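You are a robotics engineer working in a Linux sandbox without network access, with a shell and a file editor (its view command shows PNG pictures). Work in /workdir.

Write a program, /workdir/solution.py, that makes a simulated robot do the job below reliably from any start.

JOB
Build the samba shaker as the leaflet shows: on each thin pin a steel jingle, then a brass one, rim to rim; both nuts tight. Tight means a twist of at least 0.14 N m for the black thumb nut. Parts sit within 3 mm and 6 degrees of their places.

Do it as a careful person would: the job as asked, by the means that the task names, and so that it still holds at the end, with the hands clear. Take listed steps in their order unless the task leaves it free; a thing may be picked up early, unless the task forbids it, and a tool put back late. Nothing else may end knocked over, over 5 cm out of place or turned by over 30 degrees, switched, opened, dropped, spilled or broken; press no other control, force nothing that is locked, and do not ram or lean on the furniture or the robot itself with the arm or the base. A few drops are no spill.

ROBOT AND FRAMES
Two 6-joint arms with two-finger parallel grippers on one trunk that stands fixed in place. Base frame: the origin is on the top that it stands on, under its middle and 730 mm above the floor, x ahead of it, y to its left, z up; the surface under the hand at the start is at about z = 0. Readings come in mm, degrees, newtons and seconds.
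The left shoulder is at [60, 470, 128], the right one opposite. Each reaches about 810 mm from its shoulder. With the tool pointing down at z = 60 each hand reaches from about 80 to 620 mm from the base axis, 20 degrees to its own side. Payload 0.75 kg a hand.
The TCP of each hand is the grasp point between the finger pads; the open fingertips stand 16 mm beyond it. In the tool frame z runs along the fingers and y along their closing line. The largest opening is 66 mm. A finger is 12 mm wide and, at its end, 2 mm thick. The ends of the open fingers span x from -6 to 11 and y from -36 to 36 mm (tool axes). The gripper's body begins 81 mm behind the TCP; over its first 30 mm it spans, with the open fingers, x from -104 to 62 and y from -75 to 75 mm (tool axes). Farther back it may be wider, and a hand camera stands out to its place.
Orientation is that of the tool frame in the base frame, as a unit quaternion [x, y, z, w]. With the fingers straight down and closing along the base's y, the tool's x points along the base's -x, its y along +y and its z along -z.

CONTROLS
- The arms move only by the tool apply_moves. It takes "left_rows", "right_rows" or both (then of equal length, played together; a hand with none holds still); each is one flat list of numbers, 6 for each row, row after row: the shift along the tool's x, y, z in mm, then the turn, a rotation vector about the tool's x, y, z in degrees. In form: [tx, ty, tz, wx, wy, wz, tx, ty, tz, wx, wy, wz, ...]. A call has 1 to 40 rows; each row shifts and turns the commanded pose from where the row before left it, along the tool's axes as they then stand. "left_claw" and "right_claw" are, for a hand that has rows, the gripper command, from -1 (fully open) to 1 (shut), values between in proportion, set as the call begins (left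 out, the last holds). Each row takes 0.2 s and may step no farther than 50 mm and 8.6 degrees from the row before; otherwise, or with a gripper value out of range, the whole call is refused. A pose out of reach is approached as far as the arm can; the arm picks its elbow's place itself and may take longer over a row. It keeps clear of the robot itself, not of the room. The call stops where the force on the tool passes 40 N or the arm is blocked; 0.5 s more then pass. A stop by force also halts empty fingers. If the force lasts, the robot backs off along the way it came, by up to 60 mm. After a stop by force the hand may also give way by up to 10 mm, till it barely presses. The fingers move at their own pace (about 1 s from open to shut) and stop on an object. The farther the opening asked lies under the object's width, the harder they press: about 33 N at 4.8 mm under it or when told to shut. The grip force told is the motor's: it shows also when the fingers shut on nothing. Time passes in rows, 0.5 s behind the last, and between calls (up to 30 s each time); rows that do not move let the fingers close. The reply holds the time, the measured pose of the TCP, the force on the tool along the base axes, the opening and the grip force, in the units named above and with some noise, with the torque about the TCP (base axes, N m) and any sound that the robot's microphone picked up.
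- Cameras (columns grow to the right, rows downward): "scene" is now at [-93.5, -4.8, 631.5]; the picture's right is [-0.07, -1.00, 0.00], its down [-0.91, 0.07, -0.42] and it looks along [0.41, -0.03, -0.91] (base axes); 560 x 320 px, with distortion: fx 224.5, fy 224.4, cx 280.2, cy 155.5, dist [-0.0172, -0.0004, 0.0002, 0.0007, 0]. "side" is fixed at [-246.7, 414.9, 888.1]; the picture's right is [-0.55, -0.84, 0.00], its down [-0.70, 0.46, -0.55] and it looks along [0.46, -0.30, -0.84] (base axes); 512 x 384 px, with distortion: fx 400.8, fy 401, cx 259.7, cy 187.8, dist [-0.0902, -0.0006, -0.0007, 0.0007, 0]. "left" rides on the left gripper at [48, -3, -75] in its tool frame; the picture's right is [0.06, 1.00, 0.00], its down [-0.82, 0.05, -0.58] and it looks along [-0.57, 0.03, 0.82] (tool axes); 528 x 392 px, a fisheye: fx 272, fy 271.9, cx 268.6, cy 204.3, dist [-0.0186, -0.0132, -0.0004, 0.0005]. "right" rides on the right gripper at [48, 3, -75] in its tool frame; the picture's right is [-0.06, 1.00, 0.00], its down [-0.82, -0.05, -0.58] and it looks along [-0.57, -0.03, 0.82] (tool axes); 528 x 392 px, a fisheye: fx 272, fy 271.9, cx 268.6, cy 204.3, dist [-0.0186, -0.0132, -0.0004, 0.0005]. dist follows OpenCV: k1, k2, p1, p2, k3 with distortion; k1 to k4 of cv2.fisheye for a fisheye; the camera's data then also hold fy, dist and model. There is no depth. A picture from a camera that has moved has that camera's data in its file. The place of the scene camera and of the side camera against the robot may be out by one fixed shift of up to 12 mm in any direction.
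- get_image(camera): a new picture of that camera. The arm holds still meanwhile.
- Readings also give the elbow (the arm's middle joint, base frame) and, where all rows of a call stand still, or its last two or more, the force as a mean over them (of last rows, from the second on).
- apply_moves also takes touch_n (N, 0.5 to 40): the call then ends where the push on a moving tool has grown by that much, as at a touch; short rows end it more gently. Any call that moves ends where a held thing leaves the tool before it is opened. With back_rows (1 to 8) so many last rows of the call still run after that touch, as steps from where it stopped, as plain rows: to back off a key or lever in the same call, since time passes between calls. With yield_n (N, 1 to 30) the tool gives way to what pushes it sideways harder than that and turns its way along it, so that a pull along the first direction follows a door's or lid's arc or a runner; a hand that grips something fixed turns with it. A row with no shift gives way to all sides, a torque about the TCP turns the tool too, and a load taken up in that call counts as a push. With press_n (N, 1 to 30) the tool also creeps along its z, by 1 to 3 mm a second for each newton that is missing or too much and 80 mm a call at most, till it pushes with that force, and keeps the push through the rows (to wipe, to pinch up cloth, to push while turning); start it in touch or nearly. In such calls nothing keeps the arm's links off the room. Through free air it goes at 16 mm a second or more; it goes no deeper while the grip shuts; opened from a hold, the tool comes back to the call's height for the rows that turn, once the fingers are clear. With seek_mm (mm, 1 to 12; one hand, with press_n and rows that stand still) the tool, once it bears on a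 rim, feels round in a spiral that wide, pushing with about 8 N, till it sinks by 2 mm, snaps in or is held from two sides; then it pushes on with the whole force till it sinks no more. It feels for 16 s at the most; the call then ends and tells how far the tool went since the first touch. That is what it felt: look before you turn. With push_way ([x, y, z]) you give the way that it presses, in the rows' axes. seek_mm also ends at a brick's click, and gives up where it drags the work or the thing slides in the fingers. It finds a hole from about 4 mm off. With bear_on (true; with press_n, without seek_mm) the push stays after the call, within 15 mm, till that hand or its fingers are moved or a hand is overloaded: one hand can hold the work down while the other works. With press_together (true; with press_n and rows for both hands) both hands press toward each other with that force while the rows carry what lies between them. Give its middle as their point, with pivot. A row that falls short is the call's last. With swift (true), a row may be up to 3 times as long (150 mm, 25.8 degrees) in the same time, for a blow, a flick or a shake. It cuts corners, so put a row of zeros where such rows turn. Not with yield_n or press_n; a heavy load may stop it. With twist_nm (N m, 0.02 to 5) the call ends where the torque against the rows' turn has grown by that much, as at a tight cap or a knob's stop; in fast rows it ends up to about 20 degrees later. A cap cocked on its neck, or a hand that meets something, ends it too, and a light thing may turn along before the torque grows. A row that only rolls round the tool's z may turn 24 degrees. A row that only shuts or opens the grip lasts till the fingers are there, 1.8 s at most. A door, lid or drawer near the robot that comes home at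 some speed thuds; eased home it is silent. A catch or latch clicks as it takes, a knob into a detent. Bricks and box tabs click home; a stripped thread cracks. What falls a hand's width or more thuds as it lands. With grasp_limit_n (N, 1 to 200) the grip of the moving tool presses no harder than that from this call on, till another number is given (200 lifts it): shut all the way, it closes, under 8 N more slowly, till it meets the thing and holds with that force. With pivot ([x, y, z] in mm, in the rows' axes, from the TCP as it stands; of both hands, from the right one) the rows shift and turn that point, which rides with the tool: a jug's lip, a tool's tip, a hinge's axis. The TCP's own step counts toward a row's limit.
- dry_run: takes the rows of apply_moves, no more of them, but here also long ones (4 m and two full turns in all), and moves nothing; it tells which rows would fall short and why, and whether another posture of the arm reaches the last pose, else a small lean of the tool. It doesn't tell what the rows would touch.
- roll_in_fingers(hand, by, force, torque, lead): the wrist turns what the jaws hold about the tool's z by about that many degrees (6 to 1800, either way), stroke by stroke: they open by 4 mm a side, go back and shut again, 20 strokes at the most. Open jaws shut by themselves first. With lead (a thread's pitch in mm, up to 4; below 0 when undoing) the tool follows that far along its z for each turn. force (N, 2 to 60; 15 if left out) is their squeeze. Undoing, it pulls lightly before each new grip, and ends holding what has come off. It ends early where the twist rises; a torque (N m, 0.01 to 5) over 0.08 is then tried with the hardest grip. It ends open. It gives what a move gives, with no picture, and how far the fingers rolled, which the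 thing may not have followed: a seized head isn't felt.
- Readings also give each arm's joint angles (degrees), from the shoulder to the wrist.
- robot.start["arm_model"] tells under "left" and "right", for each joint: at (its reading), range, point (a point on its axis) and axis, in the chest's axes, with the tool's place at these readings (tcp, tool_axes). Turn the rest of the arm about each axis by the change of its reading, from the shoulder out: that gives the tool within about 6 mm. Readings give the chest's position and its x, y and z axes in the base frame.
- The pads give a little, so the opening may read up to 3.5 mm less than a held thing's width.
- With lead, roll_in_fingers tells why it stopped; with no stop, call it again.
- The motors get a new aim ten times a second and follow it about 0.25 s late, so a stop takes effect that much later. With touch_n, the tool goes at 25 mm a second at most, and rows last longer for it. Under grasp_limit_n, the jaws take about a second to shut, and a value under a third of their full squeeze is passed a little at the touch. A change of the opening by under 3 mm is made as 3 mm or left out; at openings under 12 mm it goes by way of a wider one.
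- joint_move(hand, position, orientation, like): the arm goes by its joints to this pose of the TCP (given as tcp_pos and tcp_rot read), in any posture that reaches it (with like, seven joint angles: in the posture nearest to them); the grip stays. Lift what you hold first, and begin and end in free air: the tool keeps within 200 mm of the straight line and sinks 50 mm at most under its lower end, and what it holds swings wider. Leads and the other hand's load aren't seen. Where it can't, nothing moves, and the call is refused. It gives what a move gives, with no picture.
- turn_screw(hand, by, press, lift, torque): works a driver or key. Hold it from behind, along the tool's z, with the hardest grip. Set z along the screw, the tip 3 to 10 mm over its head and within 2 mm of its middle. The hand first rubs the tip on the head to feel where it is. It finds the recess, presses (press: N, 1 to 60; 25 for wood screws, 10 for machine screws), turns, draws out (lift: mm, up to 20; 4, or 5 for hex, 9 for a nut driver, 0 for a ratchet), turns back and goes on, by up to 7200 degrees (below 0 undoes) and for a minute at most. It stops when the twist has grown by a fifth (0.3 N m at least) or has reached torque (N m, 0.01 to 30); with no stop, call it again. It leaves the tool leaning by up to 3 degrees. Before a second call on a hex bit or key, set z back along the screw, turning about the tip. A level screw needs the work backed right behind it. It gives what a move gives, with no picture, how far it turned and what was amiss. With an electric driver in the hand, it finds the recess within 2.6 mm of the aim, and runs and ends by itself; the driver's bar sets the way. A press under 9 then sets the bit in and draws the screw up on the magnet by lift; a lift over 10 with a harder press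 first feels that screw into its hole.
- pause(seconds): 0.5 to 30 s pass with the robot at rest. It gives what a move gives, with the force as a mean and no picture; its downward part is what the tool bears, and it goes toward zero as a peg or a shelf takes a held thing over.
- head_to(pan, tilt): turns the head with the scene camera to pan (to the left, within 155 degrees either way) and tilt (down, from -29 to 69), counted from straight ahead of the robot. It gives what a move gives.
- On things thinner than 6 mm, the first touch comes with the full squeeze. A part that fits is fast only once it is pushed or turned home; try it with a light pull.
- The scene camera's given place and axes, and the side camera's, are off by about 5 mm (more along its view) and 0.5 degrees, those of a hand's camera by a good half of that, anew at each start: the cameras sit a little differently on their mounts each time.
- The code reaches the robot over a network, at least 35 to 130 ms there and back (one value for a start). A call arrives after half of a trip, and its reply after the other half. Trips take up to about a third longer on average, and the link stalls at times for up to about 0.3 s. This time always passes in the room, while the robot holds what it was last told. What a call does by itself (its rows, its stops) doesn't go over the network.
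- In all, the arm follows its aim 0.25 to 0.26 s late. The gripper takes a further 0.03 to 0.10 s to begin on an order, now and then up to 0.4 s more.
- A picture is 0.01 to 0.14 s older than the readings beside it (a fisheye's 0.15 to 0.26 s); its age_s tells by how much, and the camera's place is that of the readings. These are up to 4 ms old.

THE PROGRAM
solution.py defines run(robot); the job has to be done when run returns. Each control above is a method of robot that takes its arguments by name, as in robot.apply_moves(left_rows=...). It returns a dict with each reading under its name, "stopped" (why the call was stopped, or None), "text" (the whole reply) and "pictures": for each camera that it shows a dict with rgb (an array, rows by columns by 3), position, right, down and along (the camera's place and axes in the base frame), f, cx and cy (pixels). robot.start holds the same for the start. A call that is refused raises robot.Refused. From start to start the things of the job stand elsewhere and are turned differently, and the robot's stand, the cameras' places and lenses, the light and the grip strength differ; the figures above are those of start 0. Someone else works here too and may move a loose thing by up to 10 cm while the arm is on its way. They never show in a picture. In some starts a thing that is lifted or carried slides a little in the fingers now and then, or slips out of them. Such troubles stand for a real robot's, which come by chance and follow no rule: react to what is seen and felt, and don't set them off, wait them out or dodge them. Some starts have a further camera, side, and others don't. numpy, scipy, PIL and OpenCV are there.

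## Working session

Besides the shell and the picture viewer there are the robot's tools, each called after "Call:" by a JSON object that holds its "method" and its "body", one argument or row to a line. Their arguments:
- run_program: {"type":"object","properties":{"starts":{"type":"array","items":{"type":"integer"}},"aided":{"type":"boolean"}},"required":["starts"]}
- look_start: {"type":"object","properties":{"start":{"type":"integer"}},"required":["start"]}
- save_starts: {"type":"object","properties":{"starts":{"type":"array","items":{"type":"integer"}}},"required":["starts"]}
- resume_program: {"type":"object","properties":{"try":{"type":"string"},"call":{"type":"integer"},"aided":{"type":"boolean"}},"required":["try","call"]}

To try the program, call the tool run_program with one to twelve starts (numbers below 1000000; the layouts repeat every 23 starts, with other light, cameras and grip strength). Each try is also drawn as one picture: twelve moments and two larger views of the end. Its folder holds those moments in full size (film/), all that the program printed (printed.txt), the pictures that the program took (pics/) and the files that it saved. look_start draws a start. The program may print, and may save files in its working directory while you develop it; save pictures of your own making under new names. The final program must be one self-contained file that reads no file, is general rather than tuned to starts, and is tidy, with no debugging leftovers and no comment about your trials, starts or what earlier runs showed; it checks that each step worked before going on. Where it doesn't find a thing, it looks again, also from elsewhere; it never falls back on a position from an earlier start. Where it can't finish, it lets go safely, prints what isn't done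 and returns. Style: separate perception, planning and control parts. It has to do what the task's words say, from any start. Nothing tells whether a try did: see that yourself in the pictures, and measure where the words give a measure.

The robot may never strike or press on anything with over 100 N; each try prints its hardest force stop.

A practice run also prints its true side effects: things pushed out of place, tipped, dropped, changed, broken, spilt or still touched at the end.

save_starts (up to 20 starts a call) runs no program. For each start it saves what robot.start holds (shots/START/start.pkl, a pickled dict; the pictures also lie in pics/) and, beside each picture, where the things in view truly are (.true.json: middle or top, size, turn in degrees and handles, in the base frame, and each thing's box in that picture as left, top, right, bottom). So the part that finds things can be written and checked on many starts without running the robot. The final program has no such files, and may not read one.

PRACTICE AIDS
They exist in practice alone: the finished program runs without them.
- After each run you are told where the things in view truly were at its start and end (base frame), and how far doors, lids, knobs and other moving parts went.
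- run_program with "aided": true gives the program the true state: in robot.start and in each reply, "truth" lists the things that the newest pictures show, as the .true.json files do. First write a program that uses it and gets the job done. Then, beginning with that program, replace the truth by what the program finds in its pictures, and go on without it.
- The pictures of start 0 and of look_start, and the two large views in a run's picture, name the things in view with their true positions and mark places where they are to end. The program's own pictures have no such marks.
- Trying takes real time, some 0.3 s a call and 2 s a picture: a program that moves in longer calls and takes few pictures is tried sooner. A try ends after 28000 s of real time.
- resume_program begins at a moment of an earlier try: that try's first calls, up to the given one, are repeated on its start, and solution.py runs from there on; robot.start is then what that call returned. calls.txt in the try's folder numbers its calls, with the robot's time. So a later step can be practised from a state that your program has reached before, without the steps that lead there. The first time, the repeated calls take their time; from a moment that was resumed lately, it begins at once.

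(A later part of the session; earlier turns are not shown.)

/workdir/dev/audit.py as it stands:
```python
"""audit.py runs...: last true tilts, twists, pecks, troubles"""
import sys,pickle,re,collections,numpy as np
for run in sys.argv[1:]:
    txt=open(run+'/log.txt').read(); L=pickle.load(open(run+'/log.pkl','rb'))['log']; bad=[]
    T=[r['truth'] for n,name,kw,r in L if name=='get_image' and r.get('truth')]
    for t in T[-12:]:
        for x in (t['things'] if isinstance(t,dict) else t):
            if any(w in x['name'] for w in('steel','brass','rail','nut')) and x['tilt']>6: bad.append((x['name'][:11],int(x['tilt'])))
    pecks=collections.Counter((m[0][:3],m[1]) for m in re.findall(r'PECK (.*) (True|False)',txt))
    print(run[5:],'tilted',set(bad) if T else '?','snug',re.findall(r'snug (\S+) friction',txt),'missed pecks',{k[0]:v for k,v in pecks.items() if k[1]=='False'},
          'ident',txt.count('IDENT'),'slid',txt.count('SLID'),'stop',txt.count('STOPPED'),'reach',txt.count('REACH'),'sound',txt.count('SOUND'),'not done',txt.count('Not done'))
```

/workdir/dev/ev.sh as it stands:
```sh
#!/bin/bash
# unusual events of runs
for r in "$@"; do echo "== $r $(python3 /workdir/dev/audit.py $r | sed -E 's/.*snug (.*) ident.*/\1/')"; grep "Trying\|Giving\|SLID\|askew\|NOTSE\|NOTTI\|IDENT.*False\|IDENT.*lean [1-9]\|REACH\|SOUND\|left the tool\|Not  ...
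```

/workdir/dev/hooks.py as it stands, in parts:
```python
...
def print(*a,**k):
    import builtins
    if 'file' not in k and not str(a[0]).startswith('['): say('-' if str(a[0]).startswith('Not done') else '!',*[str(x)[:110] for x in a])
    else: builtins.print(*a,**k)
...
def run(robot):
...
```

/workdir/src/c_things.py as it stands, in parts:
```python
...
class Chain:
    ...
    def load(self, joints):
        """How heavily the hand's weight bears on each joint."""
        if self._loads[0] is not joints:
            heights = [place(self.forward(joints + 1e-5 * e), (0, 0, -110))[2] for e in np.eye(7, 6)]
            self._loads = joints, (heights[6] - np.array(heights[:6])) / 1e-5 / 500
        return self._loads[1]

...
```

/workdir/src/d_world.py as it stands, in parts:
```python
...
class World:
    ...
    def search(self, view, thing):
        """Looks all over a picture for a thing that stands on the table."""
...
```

View /workdir/runs/032_start121/film.png

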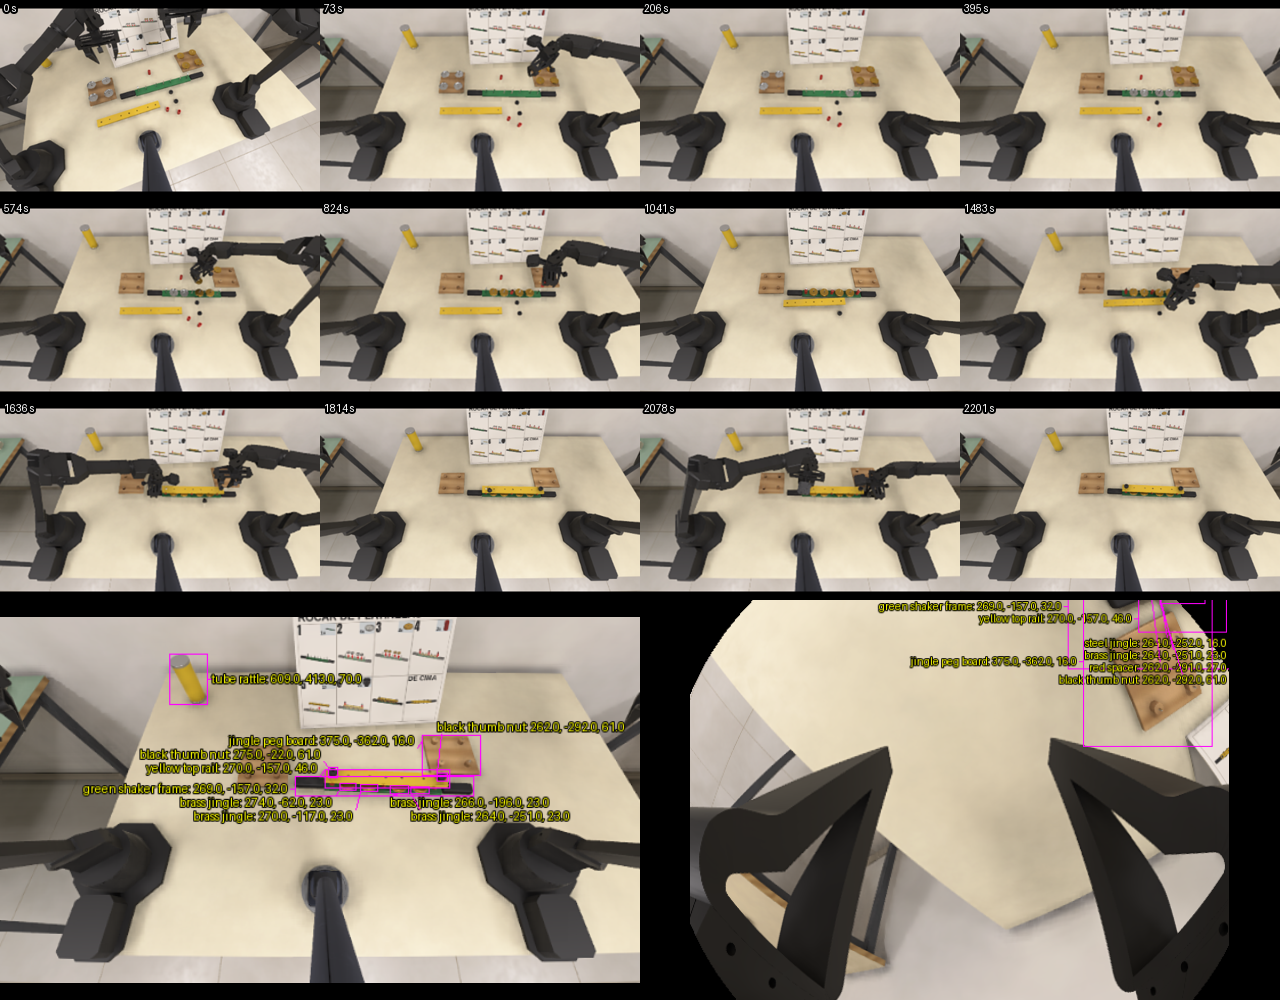

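```bash
cd /workdir && dev/ev.sh runs/032_start121 runs/032_start109 runs/032_start101; cat dev/show.sh; cat dev/m.py; cat dev/pic.py; ls runs/032_start121 | head -20; ls runs/032_start121/film
```

```text
== runs/032_start121 ['0.26', '0.25'] missed pecks {'ste': 1, 'thu': 4}
[50] ! Trying again: DROP steel jingle at [ 325.7 -154.6 86.9]
[299] ! Trying again: DROP brass jingle at [ 329.1 -292. 89.9]
[317] IDENT brass jingle True [ 322. -289.4 11.3] lean 16 | 0.75@16 0.52@169 0.32@132 | 
[366] ! Trying again: DROP brass jingle at [ 353.7 -209.2 88.7]
[468] SOUND ['heard: thud']
[469] ! Trying again: DROP spacer at [ 122.3 -163.3 85.1]
[488] IDENT spacer True [ -22.2 -186.4 8. ] lean 90 | 0.98@88 0.97@91 0.55@159 | 
[610] ! Trying again: DROP spacer at [325.3 -63. 87.3]
[628] IDENT spacer True [344.7 20.5 8. ] lean 90 | 0.99@89 0.99@91 0.63@127 | 
[717] ! Trying again: DROP rail at [209.4 -61.2 82.6]
[735] IDENT rail True [208.6 -61. 16.2] lean 4 | 0.76@4 | 
[750] IDENT thumb nut False [ 207.7 -179.1 0. ] lean 0 | 0.18@96 0.17@54 0.16@145 | 
[764] IDENT thumb nut False [ 240.2 -141.1 0. ] lean 0 | 0.16@54 0.15@137 0.13@54 | 
[777] IDENT thumb nut False [ 229.3 -217.4 0. ] lean 0 | | 
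[798] IDENT thumb nut False [ 234.6 -177.9 0. ] lean 0 | 0.09@54 0.06@55 0.06@139 | 
[812] IDENT thumb nut False [726.9 406.1 0. ] lean 0 | 0.19@54 0.17@114 0.17@90 | 
[833] IDENT thumb nut False [ -35.8 -124.6 0. ] lean 0 | | 
[866] IDENT thumb nut False [456.6 577.8 0. ] lean 0 | 0.16@90 0.16@64 0.15@90 | 
[879] IDENT thumb nut False [410. 655.1 0. ] lean 0 | 0.14@90 0.14@54 0.13@17 | 
[892] IDENT thumb nut False [485.8 666.2 0. ] lean 0 | 0.13@37 0.12@93 0.12@69 | 
[910] IDENT thumb nut False [366. 577.8 0. ] lean 0 | 0.17@90 0.16@67 0.15@90 | 
[923] IDENT thumb nut False [404.2 588. 0. ] lean 0 | 0.18@90 0.13@87 0.13@180 | 
[945] IDENT thumb nut False [ 207.7 -179.1 0. ] lean 0 | 0.18@54 0.17@54 0.15@151 | 
[991] SOUND ['heard: thud']
[992] ! Trying again: DROP thumb nut at [ 223.3 -238.4 85.6]
[1140] ! Trying again: DROP thumb nut at [257. -55.7 86.8]
[1158] IDENT thumb nut True [253.9 -38.1 61.5] lean 90 | 0.69@96 0.60@39 0.44@145 | 
[1235] ! Trying again: the frame is not where it was
== runs/032_start109 ['0.26', '0.25'] missed pecks {'rai': 1, 'thu': 1}
[151] SOUND ['heard: thud']
[152] ! Trying again: DROP steel jingle at [317.1 165.7 126. ]
[170] IDENT steel jingle True [354. 164.5 3.5] lean 180 | 0.91@180 0.50@133 0.45@7 | 
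[187] askew 0.02 0.03
[259] ! Trying again: DROP brass jingle at [ 193.1 -116.2 83.5]
[278] IDENT brass jingle True [ 179.9 -110.1 43.2] lean 82 | 0.60@82 0.44@94 0.22@129 | 
[390] ! Trying again: DROP brass jingle at [231.3 -67.3 86.3]
[408] IDENT brass jingle False [231.3 -67.3 86.3] lean 8 | 0.52@145 0.50@78 0.36@74 | 
[449] IDENT brass jingle True [227.7 -73.7 14.1] lean 170 | 0.65@21 0.62@170 0.56@70 | 
[453] ! Trying again: the brass jingle is not where it was
[470] IDENT brass jingle False [227.2 -73.3 17.5] lean 170 | 0.45@85 0.45@93 0.44@136 | 
[524] IDENT brass jingle False [227.2 -73.3 17.5] lean 170 | 0.44@85 0.35@111 0.33@133 | 
[540] ! Trying again: DROP brass jingle at [ 294.8 -136.6 88.8]
[649] IDENT brass jingle False [174.2 25.3 0. ] lean 0 | | 
[692] IDENT brass jingle False [208.4 -67.1 0. ] lean 0 | 0.40@16 0.32@138 0.25@123 | 
[716] IDENT brass jingle False [174.2 25.3 0. ] lean 0 | | 
[773] IDENT brass jingle False [174.4 25.4 0. ] lean 0 | | 
[816] IDENT brass jingle True [227. -73.7 11.6] lean 180 | 0.54@180 0.53@103 0.51@0 | 
[859] IDENT brass jingle True [ 384.5 -400.2 3.5] lean 180 | 0.98@177 0.62@0 0.52@139 | 
[954] SOUND ['heard: thud']
[955] ! Trying again: DROP spacer at [93.8 88.4 87.4]
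[973] IDENT spacer True [128.3 113.3 8. ] lean 90 | 0.96@90 0.95@89 0.54@133 | 
[1014] IDENT spacer True [458.2 403.7 8. ] lean 90 | 0.98@91 0.98@90 0.52@125 | 
[1101] SOUND ['heard: thud']
[1102] ! Trying again: DROP spacer at [ 60. -168.7 116.4]
[1120] IDENT spacer True [120.9 -77.3 8. ] lean 90 | 0.96@91 0.96@90 0.50@140 | 
[1136] ! Trying again: the fingers have missed the spacer
[1155] IDENT spacer True [102.8 -76. 8. ] lean 90 | 0.99@90 0.99@90 0.58@65 | 
[1245] ! Trying again: DROP spacer at [153.3 137. 85.3]
[1263] IDENT spacer True [109.8 106.9 8. ] lean 90 | 1.00@88 1.00@89 0.58@118 | 
[1348] ! Trying again: DROP rail at [137.9 24.5 80. ]
[1382] ! Trying again: the fingers have missed the rail
[1473] SOUND ['heard: thud']
[1474] ! Trying again: DROP thumb nut at [ 138.3 -131.4 98.6]
[1492] IDENT thumb nut True [126.2 -63.4 10.9] lean 90 | 0.92@90 0.65@40 0.64@13 | 
[1531] IDENT thumb nut True [408.4 414.5 10.9] lean 90 | 0.92@90 0.70@54 0.65@6 | 
[1704] ! Trying again: the thumb nut is not where it was
[1722] IDENT thumb nut True [ 60.3 -52.4 10.7] lean 54 | 0.76@54 0.70@35 0.64@148 | 
[1740] ! Trying again: DROP thumb nut at [191.8 -44.1 109.8]
[1758] IDENT thumb nut False [191.8 -44.1 109.8] lean 17 | | 
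[1771] IDENT thumb nut True [326.5 -47. 9.5] lean 180 | 0.99@0 0.96@177 0.64@54 | 
[1807] IDENT thumb nut True [ 381.2 -440.6 10.9] lean 90 | 0.97@88 0.67@9 0.66@30 | 
== runs/032_start101 [] missed pecks {}
[50] ! Trying again: DROP steel jingle at [293.2 117.3 92.3]
[124] ! Trying again: DROP steel jingle at [351.2 100.2 92.5]
[142] IDENT steel jingle False [351.2 100.2 92.5] lean 32 | | 
[155] IDENT steel jingle True [273.9 86.3 23.8] lean 180 | 0.93@178 0.48@7 0.43@23 | 
[161] ! Trying again: the steel jingle is not where it was
[179] IDENT steel jingle True [273.7 86.5 24. ] lean 180 | 0.95@178 0.48@5 0.40@35 | 
[201] askew 0.08 0.10
[303] SOUND ['heard: thud']
[304] ! Trying again: DROP steel jingle at [352.6 69.6 86.3]
[328] ! Trying again: the steel jingle is not where it was
[400] ! Trying again: DROP brass jingle at [ 262.4 -196.4 83.6]
[419] IDENT brass jingle False [ 271. -202.6 0. ] lean 9 | 1.00@0 0.48@86 0.33@142 | 
[473] IDENT brass jingle False [ 262.4 -196.4 83.6] lean 9 | 0.83@98 0.61@144 0.34@38 | 
[488] ! Trying again: DROP brass jingle at [ 270.4 -203.2 86.6]
[506] IDENT brass jingle False [ 272.8 -203.1 0. ] lean 23 | 0.42@175 0.39@0 0.38@140 | 
[543] ! Trying again: DROP brass jingle at [ 387.5 -273.8 86.6]
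[561] IDENT brass jingle True [ 386. -272.2 11.4] lean 18 | 0.87@18 0.82@165 0.67@141 | 
[564] ! Trying again: the brass jingle is not where it was
[581] IDENT brass jingle False [ 385.7 -271.1 8.1] lean 18 | 0.41@18 0.38@164 0.31@20 | 
[635] IDENT brass jingle True [ 386.1 -271.9 11.4] lean 18 | 0.45@18 0.36@156 0.31@21 | 
[683] ! Trying again: DROP brass jingle at [ 354.6 -132. 87.8]
[701] IDENT brass jingle True [364.3 -83.9 9. ] lean 163 | 0.86@163 0.55@15 0.38@107 | 
[833] IDENT brass jingle False [ 264.4 -101.4 0. ] lean 0 | | 
[887] IDENT brass jingle False [ 264.4 -101.4 0. ] lean 0 | | 
[944] IDENT brass jingle False [ 264.2 -101.4 0. ] lean 0 | | 
[998] IDENT brass jingle False [ 264.2 -101.4 0. ] lean 0 | | 
[998] ! Giving up: no brass jingle is to be seen
[1001] - Not done: the brass jingle at +95 mm along the frame
[1001] - Not done: the spacer at +0 mm along the frame
[1001] - Not done: the spacer at -135 mm along the frame
[1001] - Not done: the spacer at +135 mm along the frame
[1001] - Not done: the rail at +0 mm along the frame
[1001] - Not done: the thumb nut at -135 mm along the frame
[1001] - Not done: the thumb nut at +135 mm along the frame
show () 
{ 
    awk -v a=$2 -v b=$3 '{n=substr($1,2)+0} n>=a&&n<=b' $1 | sed -E 's/ +/ /g' | cut -c1-${4:-170}
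}
#!/usr/bin/env python3
"""montage: m.py out scale cols files..."""
import sys, cv2, numpy as np, os
out,scale,cols=sys.argv[1],float(sys.argv[2]),int(sys.argv[3])
ims=[]
for f in sys.argv[4:]:
    crop=None; rot=False
    if f.endswith('@'): rot=True; f=f[:-1]
    if ':' in f: f,c=f.split(':'); crop=[int(v) for v in c.split(',')]
    im=cv2.imread(f)
    if crop: im=im[crop[1]:crop[3],crop[0]:crop[2]]
    if rot: im=im[::-1,::-1]
    im=cv2.resize(im,None,fx=scale,fy=scale,interpolation=cv2.INTER_CUBIC)
    cv2.putText(im,os.path.basename(f)[:-4],(4,14),0,0.5,(255,0,255),1)
    ims.append(im)
h=max(i.shape[0] for i in ims); w=max(i.shape[1] for i in ims)
rows=(len(ims)+cols-1)//cols
M=np.zeros((rows*h,cols*w,3),np.uint8)
for k,i in enumerate(ims): M[k//cols*h:k//cols*h+i.shape[0],k%cols*w:k%cols*w+i.shape[1]]=i
cv2.imwrite('view/'+out+'.png',M)
import sys,pickle,glob
run=sys.argv[1]; L=pickle.load(open(run+'/log.pkl','rb'))['log']
calls=[e[0] for e in L if e[1]=='get_image']; pics=sorted((p for p in glob.glob(run+'/pics/*.png') if '/000_' not in p),key=lambda p:int(p.split('/')[-1].split('_')[0]))
print(' '.join(pics[calls.index(int(n))] for n in sys.argv[2:]))
calls.txt
ck101.pkl
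ck1123.pkl
ck1369.pkl
ck175.pkl
ck213.pkl
ck246.pkl
ck283.pkl
ck33.pkl
ck351.pkl
ck419.pkl
ck454.pkl
ck562.pkl
ck595.pkl
ck698.pkl
ck977.pkl
film
film.png
i0068.jpg
i0137.jpg
00_0s.png
01_73s.png
02_206s.png
03_395s.png
04_574s.png
05_824s.png
06_1041s.png
07_1483s.png
08_1636s.png
09_1814s.png
10_2078s.png
11_2201s.png
```

```bash
cd /workdir && ls shots | tr '\n' ' '; python3 - <<'E'
import json,glob,collections
names=collections.defaultdict(dict)
for f in sorted(glob.glob('shots/*/pics/*.true.json')):
    s=int(f.split('/')[1]); d=json.load(open(f))
    th=d['things'] if isinstance(d,dict) else d
    for t in th:
        names[t['name']].setdefault(s,t)
for n,v in names.items(): print(n,len(v))
for n in names:
    if 'rattle' in n or 'leaflet' in n:
        for s,t in sorted(names[n].items()): print(n,s,[round(x) for x in t.get('centre',t.get('middle'))],t['size'],t.get('yaw'))
E
grep -ho "tube rattle middle \[[^]]*\]" -r runs/*/printed.txt 2>/dev/null | sort | uniq -c | head
```

```text
0 1 10 11 12 13 14 15 16 17 18 19 2 20 21 22 3 4 5 6 7 8 9 green shaker frame 23
steel jingle 23
brass jingle 23
red spacer 23
yellow top rail 23
black thumb nut 23
shaker leaflet 2
jingle peg board 21
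shaker leaflet 0 [495, -55, 133] [420.0, 193.0, 265.0] -92.0
shaker leaflet 20 [552, 31, 133] [420.0, 193.0, 265.0] -92.0
```

```bash
cd /workdir && . dev/show.sh; show runs/032_start109/log.txt 816 952 150 | grep -v "settle\|opening" | head -90
```

```text
[816] look right z 106 peg 0.94 | rai!!! 0.50 [-1.7 -1.2 -0.8] | fra 0.55 [0.3 0.2 0.2]
[816] IDENT brass jingle True [227. -73.7 11.6] lean 180 | 0.54@180 0.53@103 0.51@0 | 
[816] PLAN t=1340 brass jingle at +95 mm along the frame cost 98.8 right tilt -125 from [227. -73.7 15.1] head 165 180 to [173.6 120.4 19. ] via [ 395
[819] look right z 100 peg 0.89 | rai 0.95 [-1.6 0.6 -0.1] | fra!!! 0.40 [ 0.7 -0.8 0.2]
[819] measure bra!!! 0.25 [ 7.4 -8.5 11.8]
[822] look right z 33 rai!!! 0.15 [-6.8 2.4 -1.7] | fra!!! 0.24 [10.1 -8.2 2.4]
[822] measure bra 0.69 [-0.9 2.9 -3.9]
[825] look right z 34 rai!!! 0.25 [-5.8 6.5 -1.7] | fra!!! 0.22 [ 1.1 -1. 0.6]
[825] measure bra 0.51 [-0.1 0.1 -1.7]
[835] look right z 102 hold 0.76/0.49 [-0.7 -0.7 10.6] tilt [58.8 0.7] peg 0.88 | rai!!! 0.76 [-21.8 6.6 -0.2] | fra!!! 0.40 [-8. -0.4 -0.5]
[838] look right z 124 hold 0.76/0.76 [-1.8 -0.3 10. ] tilt [55.3 0.1] 
[842] dip [-1. -1. -4.8] rot [ 0.8 0.3 -0.6] F [-2. -0.1 1.4]
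[846] overview missing ['brass jingle']
[850] look right z 106 peg 0.81 
[853] look right z 107 peg 0.99 
[856] look right z 106 peg!!! 0.59 
[859] look right z 106 rai!!! 0.19 [-0.9 2.7 0.1]
[859] IDENT brass jingle True [ 384.5 -400.2 3.5] lean 180 | 0.98@177 0.62@0 0.52@139 | 
[859] PLAN t=1422 brass jingle at +95 mm along the frame cost 83.5 right tilt 140 from [ 384.5 -400.2 7. ] head 345 0 to [173.5 120.3 19. ] via [ 395.
[862] look right z 95 peg 0.75 
[862] measure bra 0.99 [-0.6 0.2 -0.2]
[865] look right z 23 peg 0.79 
[865] measure bra 0.90 [-0.1 -0.3 -0.4]
[877] look right z 94 hold 0.95/0.93 [ 1.1 -0.3 13. ] tilt [-40.4 -0.5] peg 0.75 
[881] look right z 128 hold 1.00/1.00 [ 1.8 -0. 12.6] tilt [-39.9 -0.2] 
[884] dip [-0.3 -0.1 -2.8] rot [ 0.6 -0.3 -0.2] F [-1.1 -1.3 0.9]
[888] overview missing ['brass jingle']
[892] look right z 106 peg 0.80 
[895] look right z 107 peg 0.99 
[898] look right z 105 peg 0.56 
[901] look right z 106 peg 0.94 | rai!!! 0.44 [-8.2 2. 0.2]
[901] IDENT brass jingle True [ 383.3 -394.7 3.5] lean 0 | 0.91@2 0.52@174 0.37@139 | 
[901] PLAN t=1501 brass jingle at +95 mm along the frame cost 7.4 right tilt 13 from [ 383.3 -394.7 0. ] head 180 0 to [173.6 120.2 19. ] 
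[904] look right z 103 peg 0.84 
[904] measure bra 0.96 [ 0.8 -0.3 1.1]
[907] look right z 31 
[907] measure bra 0.98 [-0.5 -0.4 1.3]
[913] look right z 105 hold 0.90/0.90 [ 4.6 0.1 16.8] tilt [-11.2 -0.2] peg 0.89 
[916] look right z 97 hold 0.76/0.76 [ 4.5 0.1 16.9] tilt [-11.1 -0.4] peg 0.95 | fra 0.95 [-0.5 0.7 0.2]
[921] look right z 72 hold 0.83/0.84 [ 4.6 -0. 16.7] tilt [-11.3 -0.2] rai!!! 0.83 [ 0.4 0.9 -2. ] | fra 0.99 [-0.2 0.3 0.2]
[931] dip [ 0. 0. -10.2] rot [-1.3 -0.3 0. ] F [0.4 0.6 1.5]
[932] push [ 0.2 0.1 -1.1] F [ 1.9 10.7 -0.9]
[934] look right z 39 hold 0.47/0.46 [ 4.6 -0. 16.7] tilt [-11.3 -0.2] rai 0.77 [ 0.7 5.1 -2.7] | fra 0.92 [-0.2 0.8 0.7]
[934] PECK brass jingle True gap 2.2
[938] look right z 101 rai 0.78 [-0.1 -0.2 -0.9] | fra 0.92 [0.2 0.5 0.3]
[938] inspect 0.53 [0.8 0.5 0.6]
[938] PLAN t=1546 spacer at +0 mm along the frame cost 2.1 left tilt 0 from [ 63. 126.8 0. ] head 270 195 to [174.3 26. 12. ] 
[942] look left z 99 peg 0.85 | rai 1.00 [-0.1 -0.8 -0.1] | fra 0.92 [ 0.1 -0.1 0.3]
[942] measure spa 0.97 [ 1.8 2.8 -0.6]
[945] look left z 55 rai 1.00 [-0.2 -0.8 -0.1] | fra 0.83 [-0.1 0.4 0.5]
[945] measure spa 0.96 [-0.1 0. -0.4]
[951] look left z 115 hold 0.85/0.85 [ 2.5 0.1 29.4] tilt [1.5 0.2] rai 0.96 [-0.1 -0.3 -0. ] | fra 0.90 [-0. -0.6 0.2]
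```

```bash
cd /workdir && . dev/show.sh; show runs/032_start109/log.txt 938 1989 150 | grep "PLAN\|PECK\|inspect\|Trying\|snug" | head -70; ls runs/032_start109/film; ls runs/032_start109/v1[23]*.jpg | tr '\n' ' '
```

```text
[938] inspect 0.53 [0.8 0.5 0.6]
[938] PLAN t=1546 spacer at +0 mm along the frame cost 2.1 left tilt 0 from [ 63. 126.8 0. ] head 270 195 to [174.3 26. 12. ] 
[955] ! Trying again: DROP spacer at [93.8 88.4 87.4]
[973] PLAN t=1613 spacer at +0 mm along the frame cost 37.4 left tilt 55 from [131.4 128. 8. ] head 0 270 to [174.5 25.8 12. ] via [420. 425. 0.] lean
[1014] PLAN t=1689 spacer at +0 mm along the frame cost 17.9 left tilt 50 from [444.3 397.9 8. ] head 0 240 to [174.7 26.1 12. ] via [420. 425. 0.] le
[1050] PLAN t=1757 spacer at +0 mm along the frame cost 2.3 left tilt 0 from [421.9 425.2 0. ] head 195 195 to [174.7 26. 12. ] 
[1080] PECK spacer True gap 3.0
[1084] inspect 0.94 [ 0. 0.3 -0.2]
[1084] PLAN t=1798 spacer at -135 mm along the frame cost 2.0 right tilt 0 from [ -42.7 -173.7 0. ] head 105 345 to [ 175.1 -109.5 12. ] 
[1102] ! Trying again: DROP spacer at [ 60. -168.7 116.4]
[1120] PLAN t=1868 spacer at -135 mm along the frame cost 41.1 left tilt -45 from [119.2 -92.2 8. ] head 195 270 to [ 175.3 -109.6 12. ] via [420. 425
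[1136] ! Trying again: the fingers have missed the spacer
[1155] PLAN t=1944 spacer at -135 mm along the frame cost 18.9 right tilt -45 from [103.9 -61.1 8. ] head 195 270 to [ 178.8 -108.3 12. ] via [ 395. -
[1197] PLAN t=2018 spacer at -135 mm along the frame cost 2.1 right tilt 0 from [ 395.3 -431.8 0. ] head 210 345 to [ 178.7 -108.3 12. ] 
[1225] PECK spacer True gap 2.1
[1229] inspect 0.81 [-0. -0.1 -0.5]
[1229] PLAN t=2057 spacer at +135 mm along the frame cost 18.9 left tilt 25 from [77.6 32.7 0. ] head 255 195 to [175.3 161.8 12. ] 
[1245] ! Trying again: DROP spacer at [153.3 137. 85.3]
[1263] PLAN t=2123 spacer at +135 mm along the frame cost 21.8 left tilt 55 from [ 97.4 115.3 8. ] head 15 270 to [176.3 162.3 12. ] via [420. 425. 0.
[1298] PLAN t=2197 spacer at +135 mm along the frame cost 2.0 left tilt 0 from [432.5 427.4 0. ] head 120 195 to [176.3 162.3 12. ] 
[1325] PECK spacer True gap 1.7
[1329] inspect 0.84 [-0.1 0.3 -0.7]
[1329] PLAN t=2235 rail at +0 mm along the frame cost 30.4 right tilt 0 from [221. 11.5 0. ] head 0 0 to [177.8 26.6 42. ] 
[1348] ! Trying again: DROP rail at [137.9 24.5 80. ]
[1367] PLAN t=2306 rail at +0 mm along the frame cost 29.3 left tilt 0 from [130.4 28.3 0. ] head 180 180 to [171.4 26.6 42. ] 
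[1382] ! Trying again: the fingers have missed the rail
[1401] PLAN t=2364 rail at +0 mm along the frame cost 43.5 right tilt 0 from [129.9 28.2 0. ] head 0 0 to [167.1 20.9 42. ] 
[1432] PECK rail False gap 21.0
[1454] PECK rail True gap 0.1
[1459] inspect 0.91 [-0. -0.1 0.5]
[1459] PLAN t=2458 thumb nut at -135 mm along the frame cost 3.2 right tilt 7 from [ 2.1 -117.7 0. ] head 150 345 to [ 177.5 -116.1 57.4] 
[1474] ! Trying again: DROP thumb nut at [ 138.3 -131.4 98.6]
[1492] PLAN t=2516 thumb nut at -135 mm along the frame cost 19.3 left tilt 105 from [118.6 -57.7 10.9] head 15 0 to [ 177.7 -114.7 57.4] via [420. 42
[1531] PLAN t=2609 thumb nut at -135 mm along the frame cost 23.2 left tilt 50 from [406.4 423.8 10.9] head 0 180 to [ 177.7 -114.7 57.4] via [295. 0.
[1570] PLAN t=2684 thumb nut at -135 mm along the frame cost 2.4 right tilt 0 from [303.6 4.6 0. ] head 315 345 to [ 177.7 -114.7 57.4] 
[1598] PECK thumb nut False gap 4.6
[1611] PECK thumb nut True gap -0.3
[1615] inspect 1.00 [-0.5 -0.8 -0.4]
[1628] inspect 1.00 [-1. 0.1 -0.2]
[1689] snug 0.26 friction 0.04 level 52.1
[1697] inspect 1.00 [-1. 0.1 -0.1]
[1697] PLAN t=2923 thumb nut at +135 mm along the frame cost 27.9 right tilt 25 from [ 56.8 -54.5 0. ] head 90 345 to [173.2 154.8 57.4] 
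[1704] ! Trying again: the thumb nut is not where it was
[1722] PLAN t=2983 thumb nut at +135 mm along the frame cost 50.0 right tilt 50 from [ 66.6 -48. 5.1] head 330 0 to [173.5 155.1 57.4] via [295. 0. 0.
[1740] ! Trying again: DROP thumb nut at [191.8 -44.1 109.8]
[1771] PLAN t=3076 thumb nut at +135 mm along the frame cost 27.9 right tilt -130 from [326.5 -47. 19. ] head 330 180 to [173.2 155.1 57.4] via [ 395.
[1807] PLAN t=3148 thumb nut at +135 mm along the frame cost 18.9 right tilt 50 from [ 377.3 -432. 10.9] head 0 0 to [173.5 155.3 57.4] via [295. 0. 0
[1843] PLAN t=3222 thumb nut at +135 mm along the frame cost 2.3 left tilt 0 from [295.3 -0.7 0. ] head 105 195 to [173.3 155.2 57.4] 
[1882] PECK thumb nut True gap -0.6
[1886] inspect 0.94 [-0.2 1. -0.1]
[1899] inspect 1.00 [-1. -0.1 0.2]
[1975] snug 0.25 friction 0.03 level 52.0
[1983] inspect 1.00 [-1. -0.1 -0.4]
00_0s.png
01_237s.png
02_608s.png
03_1040s.png
04_1482s.png
05_1829s.png
06_2178s.png
07_2466s.png
08_2662s.png
09_2960s.png
10_3128s.png
11_3491s.png
runs/032_start109/v1200.jpg runs/032_start109/v1203.jpg runs/032_start109/v1209.jpg runs/032_start109/v1212.jpg runs/032_start109/v1216.jpg runs/032_start109/v1225.jpg runs/032_start109/v1229.jpg runs/032_start109/v1233.jpg runs/032_start109/v1236.jpg runs/032_start109/v1241.jpg runs/032_start109/v1249.jpg runs/032_start109/v1250.jpg runs/032_start109/v1254.jpg runs/032_start109/v1257.jpg runs/032_start109/v1260.jpg runs/032_start109/v1263.jpg runs/032_start109/v1266.jpg runs/032_start109/v1269.jpg runs/032_start109/v1275.jpg runs/032_start109/v1278.jpg runs/032_start109/v1285.jpg runs/032_start109/v1289.jpg runs/032_start109/v1292.jpg runs/032_start109/v1295.jpg runs/032_start109/v1298.jpg runs/032_start109/v1301.jpg runs/032_start109/v1304.jpg runs/032_start109/v1310.jpg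 runs/032_start109/v1313.jpg runs/032_start109/v1317.jpg runs/032_start109/v1325.jpg runs/032_start109/v1329.jpg runs/032_start109/v1333.jpg runs/032_start109/v1336.jpg runs/032_start109/v1344.jpg runs/032_start109/v1353.jpg runs/032_start109/v1354.jpg runs/032_start109/v1358.jpg runs/032_start109/v1361.jpg runs/032_start109/v1364.jpg runs/032_start109/v1367.jpg runs/032_start109/v1370.jpg runs/032_start109/v1373.jpg runs/032_start109/v1387.jpg runs/032_start109/v1388.jpg runs/032_start109/v1392.jpg runs/032_start109/v1395.jpg runs/032_start109/v1398.jpg 
```

View /workdir/runs/032_start109/v0938.jpg

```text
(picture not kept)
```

```bash
cd /workdir && R=runs/032_start109; python3 dev/m.py m1 0.8 3 $(python3 dev/pic.py $R 1229 1313 1329 1336 1367 1401 1459 1886 1983)
```

```text
(no output)
```

View /workdir/view/m1.png

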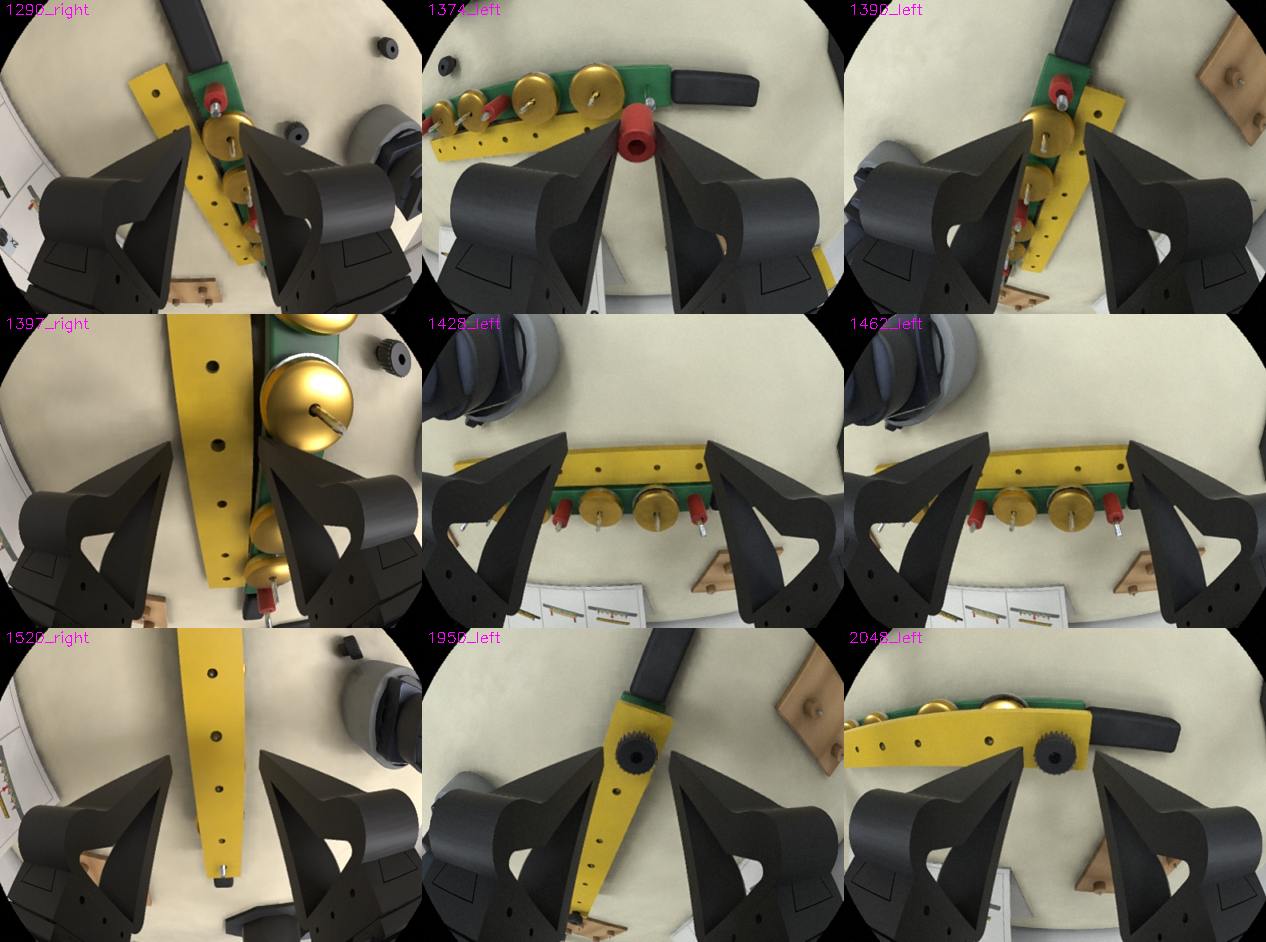

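```bash
cd /workdir && python3 - <<'E'
import glob,re,subprocess
best={}
for r in sorted(glob.glob('runs/02[78]_start*')+glob.glob('runs/031_start*')):
    s=int(re.search(r'start(\d+)',r).group(1)); best[s%23]=r
print(len(best))
fs=[]
for k in sorted(best):
    p=sorted((p for p in glob.glob(best[k]+'/pics/*_scene.png') if '/000_' not in p),key=lambda p:int(p.split('/')[-1].split('_')[0]))
    fs.append(p[0]+':0,0,560,200'); print(k,best[k],p[0])
subprocess.run(['python3','dev/m.py','m1','0.75','3']+fs)
E
```

```text
23
0 runs/031_start138 runs/031_start138/pics/010_scene.png
1 runs/031_start139 runs/031_start139/pics/011_scene.png
2 runs/031_start140 runs/031_start140/pics/010_scene.png
3 runs/028_start118 runs/028_start118/pics/011_scene.png
4 runs/031_start142 runs/031_start142/pics/011_scene.png
5 runs/031_start143 runs/031_start143/pics/011_scene.png
6 runs/028_start121 runs/028_start121/pics/011_scene.png
7 runs/031_start145 runs/031_start145/pics/011_scene.png
8 runs/027_start100 runs/027_start100/pics/011_scene.png
9 runs/027_start101 runs/027_start101/pics/011_scene.png
10 runs/031_start148 runs/031_start148/pics/011_scene.png
11 runs/027_start103 runs/027_start103/pics/010_scene.png
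12 runs/031_start150 runs/031_start150/pics/010_scene.png
13 runs/027_start105 runs/027_start105/pics/011_scene.png
14 runs/031_start129 runs/031_start129/pics/010_scene.png
15 runs/031_start130 runs/031_start130/pics/010_scene.png
16 runs/027_start108 runs/027_start108/pics/011_scene.png
17 runs/031_start132 runs/031_start132/pics/011_scene.png
18 runs/027_start110 runs/027_start110/pics/010_scene.png
19 runs/027_start111 runs/027_start111/pics/011_scene.png
20 runs/028_start112 runs/028_start112/pics/011_scene.png
21 runs/031_start136 runs/031_start136/pics/011_scene.png
22 runs/028_start114 runs/028_start114/pics/010_scene.png
```

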